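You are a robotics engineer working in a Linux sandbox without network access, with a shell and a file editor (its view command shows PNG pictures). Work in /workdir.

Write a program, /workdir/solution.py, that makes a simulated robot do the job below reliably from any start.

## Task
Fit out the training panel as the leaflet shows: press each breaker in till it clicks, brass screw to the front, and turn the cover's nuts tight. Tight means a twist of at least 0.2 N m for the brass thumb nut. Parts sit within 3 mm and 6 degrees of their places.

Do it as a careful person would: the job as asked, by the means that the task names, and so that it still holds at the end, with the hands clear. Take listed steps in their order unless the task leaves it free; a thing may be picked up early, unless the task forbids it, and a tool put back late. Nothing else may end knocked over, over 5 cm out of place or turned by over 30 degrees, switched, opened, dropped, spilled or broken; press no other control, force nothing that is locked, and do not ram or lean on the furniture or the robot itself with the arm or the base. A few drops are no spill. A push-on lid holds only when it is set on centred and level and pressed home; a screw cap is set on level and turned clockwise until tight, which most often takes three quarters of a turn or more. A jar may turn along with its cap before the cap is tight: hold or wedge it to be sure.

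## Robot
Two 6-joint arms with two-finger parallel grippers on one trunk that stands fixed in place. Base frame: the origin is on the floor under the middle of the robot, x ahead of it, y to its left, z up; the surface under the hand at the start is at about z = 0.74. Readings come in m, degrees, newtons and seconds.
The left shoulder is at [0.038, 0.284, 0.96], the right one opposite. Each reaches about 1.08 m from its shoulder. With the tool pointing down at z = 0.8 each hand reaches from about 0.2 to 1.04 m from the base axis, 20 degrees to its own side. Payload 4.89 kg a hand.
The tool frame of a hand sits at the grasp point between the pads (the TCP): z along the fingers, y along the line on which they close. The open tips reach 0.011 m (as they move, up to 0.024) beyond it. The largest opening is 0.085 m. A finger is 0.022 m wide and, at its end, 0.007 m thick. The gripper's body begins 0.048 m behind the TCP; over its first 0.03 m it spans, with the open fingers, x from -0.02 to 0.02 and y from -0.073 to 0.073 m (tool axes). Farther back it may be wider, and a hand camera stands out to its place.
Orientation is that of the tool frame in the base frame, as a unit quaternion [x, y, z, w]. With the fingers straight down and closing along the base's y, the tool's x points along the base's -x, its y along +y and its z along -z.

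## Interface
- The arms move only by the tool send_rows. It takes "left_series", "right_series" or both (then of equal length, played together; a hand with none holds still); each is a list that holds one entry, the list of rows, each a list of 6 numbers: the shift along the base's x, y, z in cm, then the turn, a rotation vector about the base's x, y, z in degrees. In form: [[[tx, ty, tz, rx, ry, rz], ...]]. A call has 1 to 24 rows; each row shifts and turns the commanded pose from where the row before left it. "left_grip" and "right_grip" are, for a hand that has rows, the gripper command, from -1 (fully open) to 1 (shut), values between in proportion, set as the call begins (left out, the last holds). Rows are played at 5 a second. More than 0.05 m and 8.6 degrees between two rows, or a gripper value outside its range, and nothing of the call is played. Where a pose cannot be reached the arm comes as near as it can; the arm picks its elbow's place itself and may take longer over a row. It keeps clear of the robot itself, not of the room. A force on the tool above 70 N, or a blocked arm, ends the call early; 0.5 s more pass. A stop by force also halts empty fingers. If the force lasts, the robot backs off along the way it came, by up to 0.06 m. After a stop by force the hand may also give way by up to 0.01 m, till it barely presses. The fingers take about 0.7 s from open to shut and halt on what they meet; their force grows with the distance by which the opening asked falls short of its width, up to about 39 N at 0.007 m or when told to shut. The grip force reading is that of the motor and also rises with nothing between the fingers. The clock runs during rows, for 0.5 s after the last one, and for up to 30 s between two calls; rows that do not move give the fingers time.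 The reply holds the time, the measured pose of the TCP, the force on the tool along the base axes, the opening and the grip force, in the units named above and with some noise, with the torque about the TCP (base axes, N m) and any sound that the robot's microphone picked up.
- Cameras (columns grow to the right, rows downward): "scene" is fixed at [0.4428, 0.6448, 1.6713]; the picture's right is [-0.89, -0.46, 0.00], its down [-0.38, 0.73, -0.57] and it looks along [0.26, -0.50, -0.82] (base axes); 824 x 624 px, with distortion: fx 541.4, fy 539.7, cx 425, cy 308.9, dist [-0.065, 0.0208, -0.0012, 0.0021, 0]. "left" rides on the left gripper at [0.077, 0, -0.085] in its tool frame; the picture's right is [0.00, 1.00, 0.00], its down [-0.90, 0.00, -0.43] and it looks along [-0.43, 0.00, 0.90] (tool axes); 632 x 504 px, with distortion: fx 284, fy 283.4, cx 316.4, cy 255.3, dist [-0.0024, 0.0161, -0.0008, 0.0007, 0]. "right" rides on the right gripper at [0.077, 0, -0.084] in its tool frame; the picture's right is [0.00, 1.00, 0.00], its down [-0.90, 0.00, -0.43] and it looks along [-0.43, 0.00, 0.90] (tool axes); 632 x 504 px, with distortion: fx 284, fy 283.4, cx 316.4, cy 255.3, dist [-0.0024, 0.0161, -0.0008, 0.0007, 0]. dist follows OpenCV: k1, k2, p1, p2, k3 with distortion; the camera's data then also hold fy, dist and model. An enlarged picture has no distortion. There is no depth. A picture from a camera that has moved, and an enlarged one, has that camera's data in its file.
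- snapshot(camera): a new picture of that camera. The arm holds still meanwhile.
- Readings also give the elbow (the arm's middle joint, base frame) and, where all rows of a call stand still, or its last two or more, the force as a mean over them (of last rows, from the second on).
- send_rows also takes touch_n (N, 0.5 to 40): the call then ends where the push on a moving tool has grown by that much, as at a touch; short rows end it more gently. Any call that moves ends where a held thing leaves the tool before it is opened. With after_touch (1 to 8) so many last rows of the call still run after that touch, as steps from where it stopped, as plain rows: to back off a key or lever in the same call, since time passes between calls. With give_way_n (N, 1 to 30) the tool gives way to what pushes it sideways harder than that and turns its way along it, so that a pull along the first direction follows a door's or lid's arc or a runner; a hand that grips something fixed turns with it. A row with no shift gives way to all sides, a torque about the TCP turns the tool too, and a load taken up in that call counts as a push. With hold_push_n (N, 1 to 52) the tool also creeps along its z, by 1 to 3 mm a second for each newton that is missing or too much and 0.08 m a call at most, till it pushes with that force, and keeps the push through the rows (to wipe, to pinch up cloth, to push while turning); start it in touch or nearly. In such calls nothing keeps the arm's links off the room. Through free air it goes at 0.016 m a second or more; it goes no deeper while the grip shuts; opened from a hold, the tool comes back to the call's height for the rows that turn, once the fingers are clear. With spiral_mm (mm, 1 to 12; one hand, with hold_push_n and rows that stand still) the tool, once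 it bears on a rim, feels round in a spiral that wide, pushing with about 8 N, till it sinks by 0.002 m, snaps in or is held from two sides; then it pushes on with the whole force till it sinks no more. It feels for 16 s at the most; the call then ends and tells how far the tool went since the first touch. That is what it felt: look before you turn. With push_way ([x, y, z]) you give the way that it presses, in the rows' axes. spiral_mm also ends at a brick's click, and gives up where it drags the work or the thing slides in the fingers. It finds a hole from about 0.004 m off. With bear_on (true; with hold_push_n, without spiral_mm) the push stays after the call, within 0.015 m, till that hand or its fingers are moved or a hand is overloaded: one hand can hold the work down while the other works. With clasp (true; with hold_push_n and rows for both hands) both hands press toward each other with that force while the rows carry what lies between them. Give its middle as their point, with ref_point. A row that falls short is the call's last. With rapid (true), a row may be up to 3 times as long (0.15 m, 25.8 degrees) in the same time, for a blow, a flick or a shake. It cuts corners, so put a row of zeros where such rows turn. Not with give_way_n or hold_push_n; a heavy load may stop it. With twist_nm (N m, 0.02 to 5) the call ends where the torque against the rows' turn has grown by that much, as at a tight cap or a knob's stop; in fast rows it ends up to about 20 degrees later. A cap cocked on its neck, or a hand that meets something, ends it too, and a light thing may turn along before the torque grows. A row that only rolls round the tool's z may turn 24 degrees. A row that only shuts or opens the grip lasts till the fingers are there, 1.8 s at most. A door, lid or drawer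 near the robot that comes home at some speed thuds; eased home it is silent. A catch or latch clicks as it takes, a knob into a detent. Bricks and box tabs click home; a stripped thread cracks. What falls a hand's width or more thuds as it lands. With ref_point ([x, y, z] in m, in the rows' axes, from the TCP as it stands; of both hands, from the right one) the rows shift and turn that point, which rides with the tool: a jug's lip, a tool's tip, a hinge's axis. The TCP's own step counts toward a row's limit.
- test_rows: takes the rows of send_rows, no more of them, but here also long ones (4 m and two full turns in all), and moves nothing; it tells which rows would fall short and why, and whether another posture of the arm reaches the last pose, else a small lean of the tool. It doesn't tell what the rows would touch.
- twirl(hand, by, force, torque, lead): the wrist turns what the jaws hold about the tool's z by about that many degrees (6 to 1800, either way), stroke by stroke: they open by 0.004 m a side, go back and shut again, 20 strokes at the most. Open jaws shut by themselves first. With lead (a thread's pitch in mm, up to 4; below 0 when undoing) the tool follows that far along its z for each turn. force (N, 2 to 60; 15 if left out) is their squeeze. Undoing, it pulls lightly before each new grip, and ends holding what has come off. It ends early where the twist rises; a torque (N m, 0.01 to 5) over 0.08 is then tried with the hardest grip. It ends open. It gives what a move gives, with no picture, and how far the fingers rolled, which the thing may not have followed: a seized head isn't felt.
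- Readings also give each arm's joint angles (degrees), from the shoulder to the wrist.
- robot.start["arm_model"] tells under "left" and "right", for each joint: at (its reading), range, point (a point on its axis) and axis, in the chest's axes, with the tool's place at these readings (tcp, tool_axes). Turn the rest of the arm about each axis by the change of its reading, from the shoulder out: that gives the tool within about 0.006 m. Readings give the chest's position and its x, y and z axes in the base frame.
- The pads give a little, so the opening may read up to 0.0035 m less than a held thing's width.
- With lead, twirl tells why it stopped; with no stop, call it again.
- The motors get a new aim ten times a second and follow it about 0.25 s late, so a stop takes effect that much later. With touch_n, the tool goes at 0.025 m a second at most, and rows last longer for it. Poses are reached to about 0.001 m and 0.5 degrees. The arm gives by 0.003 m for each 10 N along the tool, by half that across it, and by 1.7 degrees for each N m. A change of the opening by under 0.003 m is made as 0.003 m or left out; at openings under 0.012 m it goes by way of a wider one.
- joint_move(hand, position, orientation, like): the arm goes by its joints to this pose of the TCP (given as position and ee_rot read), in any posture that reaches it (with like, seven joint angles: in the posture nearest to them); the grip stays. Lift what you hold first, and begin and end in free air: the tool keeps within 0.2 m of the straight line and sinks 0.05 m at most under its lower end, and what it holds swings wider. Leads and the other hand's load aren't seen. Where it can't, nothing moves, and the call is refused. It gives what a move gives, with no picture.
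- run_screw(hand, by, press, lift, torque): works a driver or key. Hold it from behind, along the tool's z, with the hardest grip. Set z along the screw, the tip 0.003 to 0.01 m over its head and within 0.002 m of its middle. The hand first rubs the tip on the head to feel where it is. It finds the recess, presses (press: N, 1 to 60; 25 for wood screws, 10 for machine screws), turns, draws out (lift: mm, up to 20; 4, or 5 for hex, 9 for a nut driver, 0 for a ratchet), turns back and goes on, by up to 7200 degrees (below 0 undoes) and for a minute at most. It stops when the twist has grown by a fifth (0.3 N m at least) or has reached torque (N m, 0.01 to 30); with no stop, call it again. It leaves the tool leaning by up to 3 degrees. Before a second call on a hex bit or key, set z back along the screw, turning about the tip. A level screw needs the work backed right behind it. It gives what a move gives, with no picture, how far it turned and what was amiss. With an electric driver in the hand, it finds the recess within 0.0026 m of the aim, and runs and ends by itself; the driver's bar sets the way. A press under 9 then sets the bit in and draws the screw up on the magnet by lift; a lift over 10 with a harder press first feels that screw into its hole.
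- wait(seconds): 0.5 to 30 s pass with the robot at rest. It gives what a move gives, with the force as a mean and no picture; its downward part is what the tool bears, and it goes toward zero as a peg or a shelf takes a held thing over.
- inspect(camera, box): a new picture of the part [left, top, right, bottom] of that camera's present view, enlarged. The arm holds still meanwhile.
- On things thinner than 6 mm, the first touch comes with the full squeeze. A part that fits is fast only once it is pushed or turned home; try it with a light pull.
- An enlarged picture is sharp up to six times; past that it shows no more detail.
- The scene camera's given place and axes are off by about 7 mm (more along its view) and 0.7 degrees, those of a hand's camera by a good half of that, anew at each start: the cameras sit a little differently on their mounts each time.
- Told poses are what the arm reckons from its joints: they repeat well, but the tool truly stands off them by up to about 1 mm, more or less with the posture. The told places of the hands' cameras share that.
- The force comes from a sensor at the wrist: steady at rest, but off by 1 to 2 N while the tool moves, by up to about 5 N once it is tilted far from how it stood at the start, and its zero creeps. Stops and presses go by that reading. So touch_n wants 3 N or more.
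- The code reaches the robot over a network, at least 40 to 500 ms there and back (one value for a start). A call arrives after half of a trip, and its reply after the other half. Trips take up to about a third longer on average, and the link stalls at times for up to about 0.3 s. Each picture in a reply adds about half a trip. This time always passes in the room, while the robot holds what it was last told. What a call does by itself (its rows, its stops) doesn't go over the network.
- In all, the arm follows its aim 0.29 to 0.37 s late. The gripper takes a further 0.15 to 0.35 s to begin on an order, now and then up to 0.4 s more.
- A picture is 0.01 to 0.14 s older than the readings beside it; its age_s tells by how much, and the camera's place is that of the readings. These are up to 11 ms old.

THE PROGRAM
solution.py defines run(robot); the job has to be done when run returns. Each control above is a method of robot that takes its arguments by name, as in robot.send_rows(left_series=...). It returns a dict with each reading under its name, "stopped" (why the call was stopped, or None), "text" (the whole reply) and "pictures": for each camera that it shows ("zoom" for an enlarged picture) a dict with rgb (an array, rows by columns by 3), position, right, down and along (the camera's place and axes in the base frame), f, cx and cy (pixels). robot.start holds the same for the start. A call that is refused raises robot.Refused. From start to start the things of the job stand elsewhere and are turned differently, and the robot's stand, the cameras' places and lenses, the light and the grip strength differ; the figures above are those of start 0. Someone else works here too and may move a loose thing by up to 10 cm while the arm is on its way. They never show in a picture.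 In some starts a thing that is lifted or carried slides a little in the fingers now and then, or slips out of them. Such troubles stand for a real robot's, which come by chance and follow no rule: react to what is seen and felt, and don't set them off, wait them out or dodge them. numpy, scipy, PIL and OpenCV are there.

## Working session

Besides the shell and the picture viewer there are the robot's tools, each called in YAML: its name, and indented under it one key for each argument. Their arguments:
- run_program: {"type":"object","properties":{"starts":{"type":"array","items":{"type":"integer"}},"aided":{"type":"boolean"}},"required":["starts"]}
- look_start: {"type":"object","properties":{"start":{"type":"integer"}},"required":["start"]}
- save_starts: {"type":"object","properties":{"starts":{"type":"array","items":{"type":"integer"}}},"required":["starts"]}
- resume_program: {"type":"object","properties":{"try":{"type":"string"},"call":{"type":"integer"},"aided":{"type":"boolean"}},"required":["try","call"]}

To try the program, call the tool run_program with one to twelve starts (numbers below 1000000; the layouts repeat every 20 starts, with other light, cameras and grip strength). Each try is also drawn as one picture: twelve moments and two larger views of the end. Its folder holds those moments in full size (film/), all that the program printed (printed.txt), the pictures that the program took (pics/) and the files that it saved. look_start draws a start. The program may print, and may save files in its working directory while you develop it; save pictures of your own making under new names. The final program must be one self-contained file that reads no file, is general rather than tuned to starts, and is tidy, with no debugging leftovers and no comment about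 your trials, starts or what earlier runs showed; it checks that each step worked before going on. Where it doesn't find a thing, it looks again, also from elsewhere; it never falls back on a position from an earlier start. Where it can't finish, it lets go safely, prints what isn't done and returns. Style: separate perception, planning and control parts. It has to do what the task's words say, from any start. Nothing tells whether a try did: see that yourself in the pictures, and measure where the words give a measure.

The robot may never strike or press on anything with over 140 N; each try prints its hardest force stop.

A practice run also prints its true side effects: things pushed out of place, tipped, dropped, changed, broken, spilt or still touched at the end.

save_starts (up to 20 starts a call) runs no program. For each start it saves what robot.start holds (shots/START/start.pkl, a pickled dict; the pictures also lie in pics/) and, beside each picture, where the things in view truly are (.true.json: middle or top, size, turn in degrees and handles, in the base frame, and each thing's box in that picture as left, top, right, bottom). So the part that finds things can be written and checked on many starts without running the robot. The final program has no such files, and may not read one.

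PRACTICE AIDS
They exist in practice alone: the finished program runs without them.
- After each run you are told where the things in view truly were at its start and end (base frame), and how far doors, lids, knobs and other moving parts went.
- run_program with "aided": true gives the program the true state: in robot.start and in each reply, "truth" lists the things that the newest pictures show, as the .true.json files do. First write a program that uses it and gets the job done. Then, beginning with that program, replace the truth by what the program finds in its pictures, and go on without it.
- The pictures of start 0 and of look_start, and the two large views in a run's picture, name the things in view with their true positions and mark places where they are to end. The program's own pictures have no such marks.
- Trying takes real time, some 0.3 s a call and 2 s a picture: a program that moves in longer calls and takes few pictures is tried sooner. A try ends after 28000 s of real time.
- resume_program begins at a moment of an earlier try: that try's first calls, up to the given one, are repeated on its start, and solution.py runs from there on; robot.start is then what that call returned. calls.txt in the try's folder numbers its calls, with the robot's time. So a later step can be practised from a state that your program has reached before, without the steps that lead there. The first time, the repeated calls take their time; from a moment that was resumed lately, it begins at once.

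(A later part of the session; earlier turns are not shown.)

View /workdir/w/a.png

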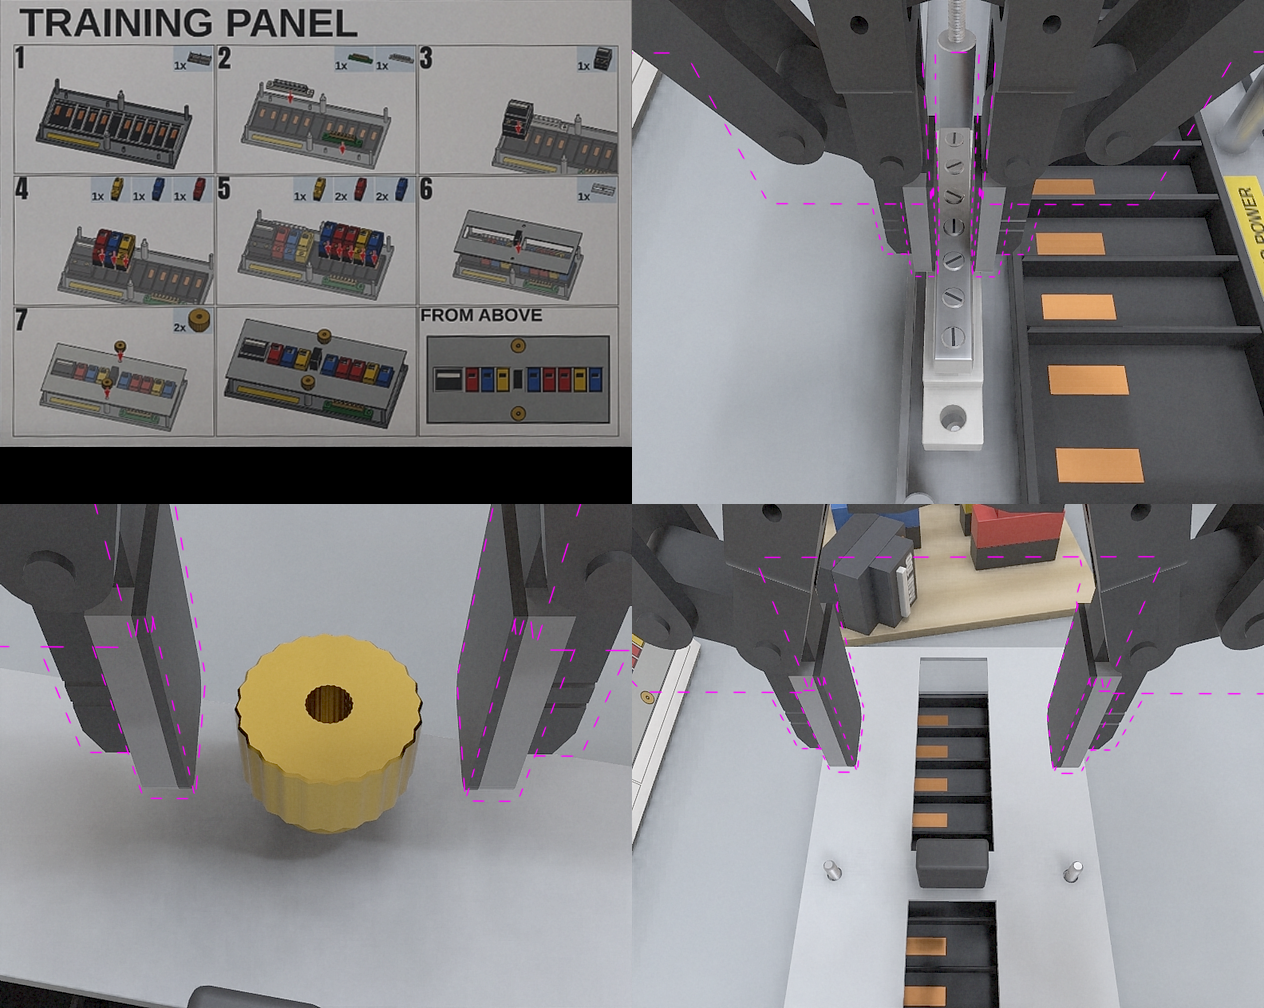

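```bash
cd /workdir && ls . src w runs && cat src/a_geometry.py src/b_shape.py
```

```text
.:
pics
runs
shots
solution.py
src
start0
w

runs:
002_start3
003_start3
004_start3
005_start3
006_start3
007_start3

src:
a_geometry.py
b_shape.py

w:
a.png
b.png
ba.py
col.py
e1.py
e2.py
e3.py
e4.py
layouts.txt
lib0.py
lib1.py
meas.py
meas2.py
meas3.py
mont.py
scene_0.png
scene_12.png
scene_16.png
scene_4.png
scene_8.png
import itertools

import cv2
import numpy as np
from scipy.optimize import least_squares
from scipy.spatial.transform import Rotation

MM = 0.001
EX, EY, EZ = np.eye(3)


# =============================================================================
# Geometry
# =============================================================================

def turn(axis, degrees):
    """Rotation matrix about a unit axis."""
    return cv2.Rodrigues(np.asarray(axis, float) * np.radians(degrees))[0]


def turn_vector(matrix):
    """Rotation vector of a matrix, in radians."""
    return Rotation.from_matrix(matrix).as_rotvec()


def frame(rotation=None, place=(0, 0, 0)):
    pose = np.eye(4)
    if rotation is not None:
        pose[:3, :3] = rotation
    pose[:3, 3] = place
    return pose


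def inverse(pose):
    return frame(pose[:3, :3].T, -pose[:3, :3].T @ pose[:3, 3])


def carry(pose, points):
    """Points given in the frame `pose`, expressed in its parent frame."""
    return np.asarray(points) @ pose[:3, :3].T + pose[:3, 3]


def shifted(pose, shift):
    return frame(pose[:3, :3], pose[:3, 3] + shift)


def nudged(pose, step, pivot):
    """The pose after a shift (step[:3]) and a turn about a pivot (step[3:], radians)."""
    rotation = cv2.Rodrigues(np.asarray(step[3:], float))[0]
    return frame(rotation, pivot - rotation @ pivot + step[:3]) @ pose


def gap(a, b):
    """Distance (m) and angle (degrees) between two poses."""
    angle = np.degrees(np.linalg.norm(turn_vector(a[:3, :3] @ b[:3, :3].T)))
    return np.linalg.norm(a[:3, 3] - b[:3, 3]), angle


def yaw_of(pose):
    return np.degrees(np.arctan2(pose[1, 0], pose[0, 0]))


def tilt_of(pose):
    return np.degrees(np.arccos(np.clip(pose[2, 2], -1, 1)))


def unit(vectors):
    return vectors / np.linalg.norm(vectors, axis=-1, keepdims=True)


def pointing_down(yaw, lean=0.0):
    """Tool orientation. At yaw 0 the camera is on the robot's side; a lean lowers it."""
    return turn(EZ, yaw) @ turn(EY, 180 - lean)


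class Solid:
    """A box, or an upright cylinder inside that box. A flat one is a mark on a face."""

    def __init__(self, x, y, z, colour, round_=False):
        self.low, self.high = np.array([x, y, z], float).T * MM
        self.colour = colour
        self.round = round_


def span(middle, half):
    return middle - half, middle + half


def cylinder(x, y, radius, z, colour):
    return Solid(span(x, radius), span(y, radius), z, colour, True)


class Shape:
    """A rigid thing made of solids, with sample points on its edges and faces."""

    def __init__(self, solids, spacing=5 * MM):
        self.solids = solids
        self.spacing = spacing
        bodies = [s for s in solids if s.high[2] > s.low[2]]
        self.middles = np.array([(s.low + s.high) / 2 for s in bodies])
        self.halves = np.array([(s.high - s.low) / 2 for s in bodies])
        self.rounds = np.array([s.round for s in bodies])
        self.colours = np.array([s.colour for s in bodies])
        self.low = (self.middles - self.halves).min(0)
        self.high = (self.middles + self.halves).max(0)
        self.middle = (self.low + self.high) / 2
        self.corners = np.array(list(itertools.product(*zip(self.low, self.high))))
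        self._edges = None

    def distances(self, points):
        """Signed distance from each point to each solid."""
        offset = np.abs(points[:, None] - self.middles)
        over = offset - self.halves
        radial = np.hypot(offset[..., 0], offset[..., 1]) - self.halves[:, 0]
        over[:, self.rounds, 0] = radial[:, self.rounds]
        over[:, self.rounds, 1] = -1.0
        return np.linalg.norm(np.maximum(over, 0), axis=2) + np.minimum(over.max(2), 0)

    def hides(self, points, eye, margin=-0.2 * MM):
        """Which points have a solid between them and the eye (both in this shape's frame)."""
        start = points[:, None] - self.middles
        way = (eye - points)[:, None]
        way = np.where(np.abs(way) < 1e-9, 1e-9, way)
        halves = self.halves + margin
        first, second = (-halves - start) / way, (halves - start) / way
        enter, leave = np.minimum(first, second).max(2), np.maximum(first, second).min(2)
        a = (way[..., :2] ** 2).sum(2)
        b = (start[..., :2] * way[..., :2]).sum(2)
        square = b * b - a * ((start[..., :2] ** 2).sum(2) - halves[:, 0] ** 2)
        root = np.sqrt(np.maximum(square, 0))
        enter = np.where(self.rounds, np.maximum(enter, (-b - root) / a), enter)
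        leave = np.where(self.rounds, np.minimum(leave, (-b + root) / a), leave)
        return (np.minimum(leave, 1) > np.maximum(enter, 0) + 1e-9).any(1)

    def _colour_at(self, points):
        distance = self.distances(points)
        return np.where(distance.min(1) < 0, self.colours[distance.argmin(1)], "")

    def _solid_edges(self, solid):
        """Rows of (point, half step along the edge, two directions across it)."""
        middle, half = (solid.low + solid.high) / 2, (solid.high - solid.low) / 2
        levels = {-half[2], half[2]}
        if solid.round:
            count = max(8, int(2 * np.pi * half[0] / self.spacing))
            for angle, z in itertools.product(np.arange(count) * 2 * np.pi / count, levels):
                out = np.array([np.cos(angle), np.sin(angle), 0])
                yield middle + half[0] * out + z * EZ, np.cross(EZ, out) * 0.1 * half[0], out, EZ
            return
        for axis in range(3):
            u, v = (axis + 1) % 3, (axis + 2) % 3
            count = int(round(2 * half[axis] / self.spacing))
            along, side_u, side_v = np.eye(3)[[axis, u, v]]
            for k, du, dv in itertools.product(range(count), {-half[u], half[u]}, {-half[v], half[v]}):
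                point = middle + along * half[axis] * ((2 * k + 1) / count - 1) + du * side_u + dv * side_v
                yield point, along * 0.7 * half[axis] / count, side_u, side_v

    def _fixed_edges(self):
        rows = []
        for solid in self.solids:
            found = np.array(list(self._solid_edges(solid)))
            if len(found) and solid.high[2] > solid.low[2]:
                point, _, u, v = found.transpose(1, 0, 2)
                around = np.array([self._colour_at(point + 0.1 * MM * (a * u + b * v))
                                   for a, b in ((1, 1), (1, -1), (-1, -1), (-1, 1))])
                filled = (around != "").sum(0)
                flush = (filled == 2) & ((around == solid.colour).sum(0) == 2)
                found = found[(filled < 4) & ~flush]
            rows.extend(found[:, :2] if len(found) else [])
        return np.array(rows)

    def edges(self, eye):
        """Edge points that face the eye, and a half step along the edge for each."""
        if self._edges is None:
            self._edges = self._fixed_edges()
        rows = [self._edges]
        for middle, half in zip(self.middles[self.rounds], self.halves[self.rounds]):
            to_eye = (eye - middle) * (1, 1, 0)
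            cosine = half[0] / max(np.linalg.norm(to_eye), 1e-6)
            count = int(round(2 * half[2] / self.spacing))
            if cosine < 0.5 and count:
                heights = half[2] * ((2 * np.arange(count) + 1) / count - 1)
                for sign in (1, -1):
                    out = turn(EZ, sign * np.degrees(np.arccos(cosine))) @ unit(to_eye)
                    points = middle + half[0] * out + np.outer(heights, EZ)
                    rows.append(np.stack([points, np.tile(EZ * 0.7 * half[2] / count, (count, 1))], 1))
        rows = np.concatenate(rows)
        rows = rows[~self.hides(rows[:, 0], eye)]
        return rows[:, 0], rows[:, 1]
```

```bash
cd /workdir && cat w/lib1.py w/e4.py && cat w/layouts.txt | head -120
```

```text
import numpy as np, cv2, pickle, time
from scipy.spatial.transform import Rotation as Rot

def rot(axis, degrees):
    v = np.eye(3)['xyz'.index(axis)] if isinstance(axis, str) else np.asarray(axis, float)
    return cv2.Rodrigues(v * np.radians(degrees))[0]
def rotvec(R):
    return Rot.from_matrix(R).as_rotvec()
def pose(R=np.eye(3), p=(0, 0, 0)):
    T = np.eye(4); T[:3, :3] = R; T[:3, 3] = p
    return T
def inv(T):
    return pose(T[:3, :3].T, -T[:3, :3].T @ T[:3, 3])
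def apply(T, pts):
    return np.asarray(pts) @ T[:3, :3].T + T[:3, 3]
def down(yaw, pitch=0.0):
    return rot('z', yaw) @ rot('y', 180 - pitch)

class Kin:
    MOVING = [0, 1, 3, 4, 5, 6]
    def __init__(s, model, chest):
        j = s.MOVING
        s.at = np.array(model['at'])[j]
        s.range = np.array(model['range'])[j]
        s.point = apply(chest, np.array(model['point'])[j])
        ax = np.array(model['axis'])[j] @ chest[:3, :3].T
        s.axis = ax / np.linalg.norm(ax, axis=1)[:, None]
        s.tool = chest @ pose(Rot.from_matrix(np.array(model['tool_axes']).T).as_matrix(), model['tcp'])
    def fk(s, q):
        T = np.eye(4); pts = []; axes = []
        for p, a, d in zip(s.point, s.axis, q - s.at):
            pts.append(apply(T, p)); axes.append(T[:3, :3] @ a)
            R = rot(a, d)
            T = T @ pose(R, p - R @ p)
        return T @ s.tool, np.array(pts), np.array(axes)
    def ik(s, T, seed=None):
        q = (s.at if seed is None else seed).copy()
        for it in range(40):
            F, pts, axes = s.fk(q)
            z = np.cross(F[:3, 2], T[:3, 2])
            e = np.r_[T[:3, 3] - F[:3, 3], z]
            if np.abs(e).max() < 1e-5: break
            J = np.vstack([np.cross(axes, F[:3, 3] - pts).T, (axes - np.outer(axes @ F[:3, 2], F[:3, 2])).T])[:, :5]
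            d = np.degrees(np.linalg.solve(J.T @ J + 1e-6 * np.eye(5), J.T @ e))
            q[:5] += d * min(1, 20 / np.abs(d).max())
        else:
            return None
        q[5] = (q[5] + np.degrees(rotvec(T[:3, :3] @ F[:3, :3].T) @ axes[5]) + 180) % 360 - 180
        return q if np.all((q > s.range[:, 0] + 2) & (q < s.range[:, 1] - 2)) else None

class Arm:
    def __init__(s, robot, side, st):
        s.r = robot; s.side = side; s.st = st
        st0 = robot.start
        s.kin = Kin(MODEL(st0)[side], pose(np.array(st0['chest axes']).T, st0['chest position']))
        s.cmd = s.pose
    def read(s, k): return np.array(s.st['last'][s.side + '_' + k])
    @property
    def pose(s): return pose(Rot.from_quat(s.read('ee_rot')).as_matrix(), s.read('position'))
    @property
    def q(s): return s.read('joint angles')[Kin.MOVING]
    def send(s, rows, grip=None, **kw):
        a = {s.side + '_series': [[list(map(float, r)) for r in rows]]}
        if grip is not None: a[s.side + '_grip'] = float(grip)
        o = s.r.send_rows(**a, **kw); s.st['last'] = o
        return o
    def move(s, T, grip=None, step=0.045, turn=8.0, hold=0, **kw):
        q0 = s.q; q1 = s.kin.ik(T, q0)
        if q1 is None: raise ValueError('unreachable')
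        A = s.pose
        n = int(max(1, np.ceil(np.linalg.norm(T[:3, 3] - A[:3, 3]) / step)))
        ts = np.linspace(0, 1, 13)
        Rs = [s.kin.fk(q0 + t * (q1 - q0))[0][:3, :3] for t in ts]
        worst = max(np.degrees(np.linalg.norm(rotvec(b @ a.T))) for a, b in zip(Rs, Rs[1:])) * 12
        n = int(max(n, np.ceil(worst / turn)))
        e0 = rotvec(A[:3, :3] @ Rs[0].T)
        way = [pose(Rot.from_rotvec(e0 * (1 - t)).as_matrix() @ s.kin.fk(q0 + t * (q1 - q0))[0][:3, :3], A[:3, 3] + t * (T[:3, 3] - A[:3, 3])) for t in np.linspace(0, 1, n + 1)]
        way[-1] = T
        rows = [np.r_[(b[:3, 3] - a[:3, 3]) * 100, np.degrees(rotvec(b[:3, :3] @ a[:3, :3].T))] for a, b in zip(way, way[1:])] + [np.zeros(6)] * hold
        for i in range(0, len(rows), 24):
            o = s.send(rows[i:i + 24], grip, **kw)
            if o['stopped']:
                s.cmd = s.pose; return o
        s.cmd = T
        if np.linalg.norm(s.pose[:3, 3] - T[:3, 3]) > 0.004: print('short', o['text']); s.cmd = s.pose
        return o
    def err(s, T=None):
        T = s.cmd if T is None else T
        return np.r_[(s.pose[:3, 3] - T[:3, 3]) * 1000, np.degrees(rotvec(s.pose[:3, :3] @ T[:3, :3].T))].round(2)
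def MODEL(st0):
    return st0['arm_model']
CAM=np.array([0.077,0,-0.085])
def aim(pt,dist,yaw,pitch=0,row=150):
    R=down(yaw,pitch)
    a=np.array([-0.43,0,0.903]); d=np.array([-0.903,0,-0.43])
    v=a+d*(row-255)/283.; v/=np.linalg.norm(v)
    return pose(R,np.asarray(pt)-R@(CAM+v*dist))
def zoom(robot,side,half=(160,128),row=150,col=316):
    return robot.inspect(camera=side,box=[int(col-half[0]),int(row-half[1]),int(col+half[0]),int(row+half[1])])
LOG=[]
def keep(tag,o,st):
    LOG.append((tag,{k:v for k,v in st['last'].items() if k not in('pictures',)},{k:v for k,v in o.items()}))
def thing(truth,name):
    return [t for t in truth if t['name']==name]
def tip(w): return np.sqrt(.0575**2-(w/2-.0057)**2)-.033
def gcmd(w): return 1-2*w/0.085
def run(robot):
    st={'last':robot.start}
    np.set_printoptions(suppress=True,linewidth=150,precision=2)
    L=Arm(robot,'left',st); Rr=Arm(robot,'right',st)
    PAN=pose(rot('z',-89.92),[0.6252,0.070,0.74])
    Z=np.zeros(6)
    def say(A,tag):
        o=st['last']; extra=[l for l in o['text'].split('\n') if not l.startswith(('left_','right_','chest','clock','left joints','right joints'))]
        print(tag,round(o['clock'],1),'pos',apply(inv(PAN),A.pose[:3,3])*1000,'F',A.read('contact_force'),'T',A.read('torque'),A.read('opening'),A.read('gripper_force'),o['stopped'],extra,[k for k in o if not k.startswith(('left','right','chest','clock','text','stopped','pictures'))])
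    def exact(A,T):
        A.move(T,hold=1)
        for k in range(3):
            e=A.err(T)
            if np.abs(e[:2]).max()<0.35 and np.abs(e[3:]).max()<0.3: break
            A.move(T,hold=1)
        print('  err',A.err(T))
    def up(T,d): return pose(T[:3,:3],T[:3,3]+[0,0,d])
    def pic(A,tag,half=200,row=300): keep(tag,zoom(robot,A.side,(half,half*.8),row),st)
    def pick(A,p,yaw,w,wo,tag):
        T=pose(down(yaw),np.array(p)+[0,0,tip(w)])
        A.move(up(T,0.08),gcmd(wo)); exact(A,up(T,0.02)); A.move(T,step=0.01,touch_n=6,hold=1); say(A,tag+' at')
        A.send([Z],1); say(A,tag+' grip'); A.move(up(T,0.12),step=0.02,hold=2); say(A,tag+' lifted')
    def place(A,p,yaw,w,tag,hover=0.02):
        T=pose(down(yaw),apply(PAN,np.array(p)/1000)+[0,0,tip(w)])
        A.move(up(T,0.12)); exact(A,up(T,hover)); pic(A,tag); 
        A.move(up(T,-0.003),step=0.002,touch_n=4); say(A,tag+' touch'); print('  want z',p[2]+tip(w)*1000)
        return T
    def leave(A,wo,tag):
        A.send([Z],gcmd(wo)); say(A,tag+' open'); A.move(up(A.pose,0.10),step=0.02); pic(A,tag+'done')
    pick(L,[0.5973,0.329,0.749+0.0165],2.35,0.0095,0.03,'bar')
    place(L,[-82,62,8+16.5],-89.92,0.0095,'bar')
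    for k in range(3): L.send([[0,0,-0.1,0,0,0],Z,Z]); say(L,'bar push')
    L.send([[0,0,0.3,0,0,0]]); leave(L,0.02,'bar')
    L.move(pose(down(0),[0.55,0.40,1.0]))
    pick(Rr,[0.5585,-0.2112,0.749+0.048],-78.52,0.042,0.06,'brk')
    PAN0=PAN; PAN=pose(PAN[:3,:3],PAN[:3,3]+[-0.0008,0.0008,0])
    place(Rr,[-84,0,9.5+48],-89.92,0.042,'brk',0.025)
    for k in range(12):
        Rr.send([[0,0,-0.1,0,0,0],Z,Z]); say(Rr,'brk push')
        if Rr.read('contact_force')[2]>45: break
    Rr.send([[0,0,0.5,0,0,0]]*2); say(Rr,'pull')
    leave(Rr,0.055,'brk'); PAN=PAN0
    Rr.move(pose(down(0),[0.55,-0.40,1.0]))
    pick(L,[0.6679,0.4439,0.758+0.012],2.39,0.034,0.055,'cover')
    place(L,[0,0,55+12],-89.92,0.034,'cover',0.026)
    for k in range(2): L.send([[0,0,-0.1,0,0,0],Z,Z]); say(L,'cover push')
    L.send([[0,0,0.2,0,0,0]]); leave(L,0.055,'cover')
    pick(L,[0.7085,0.3112,0.749+0.009],0,0.026,0.045,'nut')
    place(L,[0,-62,58+9],0,0.026,'nut',0.024)
    for k in range(4):
        st['last']=robot.twirl(hand='left',by=1800,lead=1.0,torque=0.25); say(L,'twirl'); pic(L,'twirl',100)
        if st['last']['stopped']: break
    leave(L,0.04,'nut')
    pickle.dump(LOG,open('log.pkl','wb'))
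--- 0
   training panel [0.78, 0.126, 0.776] [0.332, 0.16, 0.073] 38.0 0 0.74 
   neutral bar    [0.75, 0.382, 0.762] [0.114, 0.016, 0.026] 0.0 0 0.749 
   ground bar     [0.75, 0.338, 0.762] [0.098, 0.016, 0.026] 0.0 0 0.749 
   panel cover    [0.825, 0.494, 0.774] [0.328, 0.156, 0.033] 0.0 0 0.758 
   main breaker   [0.848, -0.149, 0.783] [0.053, 0.076, 0.068] -89.0 0 0.749 
   twenty amp bre [0.729, -0.188, 0.783] [0.025, 0.076, 0.068] -89.0 0 0.749 
   fifteen amp br [0.851, -0.283, 0.783] [0.025, 0.076, 0.068] -89.0 0 0.749 
   ground fault b [0.834, -0.355, 0.761] [0.025, 0.076, 0.068] -134.0 90 0.749 
   fifteen amp br [0.85, -0.227, 0.783] [0.025, 0.076, 0.068] -89.0 0 0.749 
   twenty amp bre [0.731, -0.292, 0.783] [0.025, 0.076, 0.068] -89.0 0 0.749 
   twenty amp bre [0.749, -0.135, 0.761] [0.025, 0.076, 0.068] -81.0 90 0.749 
   ground fault b [0.73, -0.24, 0.783] [0.025, 0.076, 0.068] -89.0 0 0.749 
   fifteen amp br [0.733, -0.344, 0.783] [0.025, 0.076, 0.068] -89.0 0 0.749 
   brass thumb nu [0.864, 0.345, 0.759] [0.026, 0.026, 0.021] 11.0 0 0.749 
   brass thumb nu [0.93, 0.36, 0.759] [0.026, 0.026, 0.021] -90.0 0 0.749 
   breaker board  [0.792, -0.238, 0.744] [0.256, 0.26, 0.009] -89.0 0 0.74 
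--- 1
   training panel [0.684, 0.116, 0.776] [0.332, 0.16, 0.073] -83.0 0 0.74 
   neutral bar    [0.65, 0.382, 0.762] [0.114, 0.016, 0.026] 0.0 0 0.749 
   ground bar     [0.65, 0.338, 0.762] [0.098, 0.016, 0.026] 0.0 0 0.749 
   panel cover    [0.725, 0.494, 0.774] [0.328, 0.156, 0.033] 0.0 0 0.758 
   main breaker   [0.753, -0.118, 0.783] [0.053, 0.076, 0.068] -90.0 0 0.749 
   twenty amp bre [0.633, -0.154, 0.783] [0.025, 0.076, 0.068] -90.0 0 0.749 
   fifteen amp br [0.743, -0.258, 0.761] [0.025, 0.076, 0.068] -97.0 90 0.749 
   ground fault b [0.753, -0.308, 0.783] [0.025, 0.076, 0.068] -90.0 0 0.749 
   fifteen amp br [0.753, -0.196, 0.783] [0.025, 0.076, 0.068] -90.0 0 0.749 
   twenty amp bre [0.633, -0.258, 0.783] [0.025, 0.076, 0.068] -90.0 0 0.749 
   twenty amp bre [0.633, -0.102, 0.783] [0.025, 0.076, 0.068] -90.0 0 0.749 
   ground fault b [0.633, -0.206, 0.783] [0.025, 0.076, 0.068] -90.0 0 0.749 
   fifteen amp br [0.642, -0.317, 0.761] [0.025, 0.076, 0.068] -93.0 90 0.749 
   brass thumb nu [0.76, 0.36, 0.759] [0.026, 0.026, 0.021] -90.0 0 0.749 
   brass thumb nu [0.841, 0.365, 0.759] [0.026, 0.026, 0.021] 115.0 0 0.749 
   breaker board  [0.695, -0.206, 0.744] [0.256, 0.26, 0.009] -90.0 0 0.74 
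--- 2
   training panel [0.618, 0.06, 0.776] [0.332, 0.16, 0.073] -91.0 0 0.74 
   neutral bar    [0.6, 0.332, 0.762] [0.114, 0.016, 0.026] 0.0 0 0.749 
   ground bar     [0.6, 0.288, 0.762] [0.098, 0.016, 0.026] 0.0 0 0.749 
   panel cover    [0.675, 0.444, 0.774] [0.328, 0.156, 0.033] 0.0 0 0.758 
   main breaker   [0.707, -0.19, 0.783] [0.053, 0.076, 0.068] -90.0 0 0.749 
   twenty amp bre [0.587, -0.227, 0.783] [0.025, 0.076, 0.068] -90.0 0 0.749 
   fifteen amp br [0.708, -0.324, 0.783] [0.025, 0.076, 0.068] -90.0 0 0.749 
   ground fault b [0.708, -0.38, 0.783] [0.025, 0.076, 0.068] -90.0 0 0.749 
   fifteen amp br [0.707, -0.268, 0.783] [0.025, 0.076, 0.068] -90.0 0 0.749 
   twenty amp bre [0.588, -0.331, 0.783] [0.025, 0.076, 0.068] -90.0 0 0.749 
   twenty amp bre [0.587, -0.175, 0.783] [0.025, 0.076, 0.068] -90.0 0 0.749 
   ground fault b [0.588, -0.279, 0.783] [0.025, 0.076, 0.068] -90.0 0 0.749 
   fifteen amp br [0.605, -0.389, 0.761] [0.025, 0.076, 0.068] 179.0 90 0.749 
   brass thumb nu [0.693, 0.295, 0.759] [0.026, 0.026, 0.021] 123.0 0 0.749 
   brass thumb nu [0.78, 0.31, 0.759] [0.026, 0.026, 0.021] -90.0 0 0.749 
   breaker board  [0.65, -0.278, 0.744] [0.256, 0.26, 0.009] -90.0 0 0.74 
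--- 3
   training panel [0.625, 0.07, 0.776] [0.332, 0.16, 0.073] -90.0 0 0.74 
   neutral bar    [0.598, 0.329, 0.762] [0.114, 0.016, 0.026] 2.0 0 0.749 
   ground bar     [0.56, 0.265, 0.762] [0.098, 0.016, 0.026] 7.0 0 0.749 
   panel cover    [0.668, 0.444, 0.774] [0.328, 0.156, 0.033] 2.0 0 0.758 
   main breaker   [0.691, -0.199, 0.775] [0.053, 0.076, 0.068] 152.0 90 0.749 
   twenty amp bre [0.57, -0.262, 0.783] [0.025, 0.076, 0.068] -79.0 0 0.749 
   fifteen amp br [0.706, -0.336, 0.783] [0.025, 0.076, 0.068] -79.0 0 0.749 
   ground fault b [0.707, -0.397, 0.761] [0.025, 0.076, 0.068] 152.0 90 0.749 
   fifteen amp br [0.696, -0.281, 0.783] [0.025, 0.076, 0.068] -79.0 0 0.749 
   twenty amp bre [0.589, -0.364, 0.783] [0.025, 0.076, 0.068] -79.0 0 0.749 
   twenty amp bre [0.56, -0.211, 0.783] [0.025, 0.076, 0.068] -79.0 0 0.749 
   ground fault b [0.58, -0.313, 0.783] [0.025, 0.076, 0.068] -79.0 0 0.749 
   fifteen amp br [0.599, -0.416, 0.783] [0.025, 0.076, 0.068] -79.0 0 0.749 
   brass thumb nu [0.708, 0.311, 0.759] [0.026, 0.026, 0.021] -88.0 0 0.749 
   brass thumb nu [0.767, 0.309, 0.759] [0.026, 0.026, 0.021] -28.0 0 0.749 
   panel leaflet  [0.938, 0.055, 0.873] [0.42, 0.193, 0.265] -90.0 0 0.74 
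--- 4
   training panel [0.67, -0.008, 0.776] [0.332, 0.16, 0.073] -8.0 0 0.74 
   neutral bar    [0.534, 0.234, 0.753] [0.114, 0.016, 0.026] -65.0 0 0.74 
   ground bar     [0.651, 0.201, 0.758] [0.098, 0.016, 0.026] 161.0 14 0.74 
   panel cover    [0.725, 0.394, 0.774] [0.328, 0.156, 0.033] 0.0 0 0.758 
   main breaker   [0.752, -0.25, 0.783] [0.053, 0.076, 0.068] -93.0 0 0.749 
   twenty amp bre [0.63, -0.279, 0.783] [0.025, 0.076, 0.068] -93.0 0 0.749 
   fifteen amp br [0.744, -0.384, 0.783] [0.025, 0.076, 0.068] -93.0 0 0.749 
   ground fault b [0.741, -0.44, 0.783] [0.025, 0.076, 0.068] -93.0 0 0.749 
   fifteen amp br [0.747, -0.328, 0.783] [0.025, 0.076, 0.068] -93.0 0 0.749 
   twenty amp bre [0.624, -0.383, 0.783] [0.025, 0.076, 0.068] -93.0 0 0.749 
   twenty amp bre [0.633, -0.227, 0.783] [0.025, 0.076, 0.068] -93.0 0 0.749 
   ground fault b [0.627, -0.331, 0.783] [0.025, 0.076, 0.068] -93.0 0 0.749 
   fifteen amp br [0.621, -0.435, 0.783] [0.025, 0.076, 0.068] -93.0 0 0.749 
   brass thumb nu [0.76, 0.26, 0.759] [0.026, 0.026, 0.021] -90.0 0 0.749 
   brass thumb nu [0.83, 0.26, 0.759] [0.026, 0.026, 0.021] -90.0 0 0.749 
   breaker board  [0.689, -0.334, 0.744] [0.256, 0.26, 0.009] -93.0 0 0.74 
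--- 5
   training panel [0.563, -0.03, 0.776] [0.332, 0.16, 0.073] 161.0 0 0.74 
   neutral bar    [0.545, 0.278, 0.762] [0.114, 0.016, 0.026] 1.0 0 0.749 
   ground bar     [0.423, 0.204, 0.753] [0.098, 0.016, 0.026] -7.0 0 0.74 
   panel cover    [0.618, 0.391, 0.774] [0.328, 0.156, 0.033] 1.0 0 0.758 
   main breaker   [0.661, -0.233, 0.783] [0.053, 0.076, 0.068] -91.0 0 0.749 
   twenty amp bre [0.541, -0.268, 0.783] [0.025, 0.076, 0.068] -91.0 0 0.749 
   fifteen amp br [0.659, -0.367, 0.783] [0.025, 0.076, 0.068] -91.0 0 0.749 
   ground fault b [0.659, -0.423, 0.783] [0.025, 0.076, 0.068] -91.0 0 0.749 
   fifteen amp br [0.66, -0.311, 0.783] [0.025, 0.076, 0.068] -91.0 0 0.749 
   twenty amp bre [0.539, -0.372, 0.783] [0.025, 0.076, 0.068] -91.0 0 0.749 
   twenty amp bre [0.541, -0.216, 0.783] [0.025, 0.076, 0.068] -91.0 0 0.749 
   ground fault b [0.54, -0.32, 0.783] [0.025, 0.076, 0.068] -91.0 0 0.749 
   fifteen amp br [0.518, -0.438, 0.761] [0.025, 0.076, 0.068] -105.0 90 0.749 
   brass thumb nu [0.655, 0.258, 0.759] [0.026, 0.026, 0.021] -89.0 0 0.749 
   brass thumb nu [0.725, 0.258, 0.759] [0.026, 0.026, 0.021] -89.0 0 0.749 
   breaker board  [0.602, -0.32, 0.744] [0.256, 0.26, 0.009] -91.0 0 0.74 
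--- 6
   training panel [0.736, 0.071, 0.776] [0.332, 0.16, 0.073] 73.0 0 0.74 
   neutral bar    [0.667, 0.326, 0.762] [0.114, 0.016, 0.026] 5.0 0 0.749 
   ground bar     [0.7, 0.288, 0.762] [0.098, 0.016, 0.026] 0.0 0 0.749 
   panel cover    [0.775, 0.444, 0.774] [0.328, 0.156, 0.033] 0.0 0 0.758 
   main breaker   [0.78, -0.202, 0.783] [0.053, 0.076, 0.068] -77.0 0 0.749 
   twenty amp bre [0.671, -0.264, 0.783] [0.025, 0.076, 0.068] -77.0 0 0.749 
   fifteen amp br [0.81, -0.333, 0.783] [0.025, 0.076, 0.068] -77.0 0 0.749 
   ground fault b [0.825, -0.407, 0.761] [0.025, 0.076, 0.068] -114.0 90 0.749 
   fifteen amp br [0.798, -0.278, 0.783] [0.025, 0.076, 0.068] -77.0 0 0.749 
   twenty amp bre [0.694, -0.366, 0.783] [0.025, 0.076, 0.068] -77.0 0 0.749 
   twenty amp bre [0.66, -0.213, 0.783] [0.025, 0.076, 0.068] -77.0 0 0.749 
   ground fault b [0.683, -0.315, 0.783] [0.025, 0.076, 0.068] -77.0 0 0.749 
   fifteen amp br [0.724, -0.419, 0.761] [0.025, 0.076, 0.068] -162.0 90 0.749 
   brass thumb nu [0.81, 0.31, 0.759] [0.026, 0.026, 0.021] -90.0 0 0.749 
   brass thumb nu [0.896, 0.325, 0.759] [0.026, 0.026, 0.021] -32.0 0 0.749 
   breaker board  [0.743, -0.301, 0.744] [0.256, 0.26, 0.009] -77.0 0 0.74 
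--- 7
```

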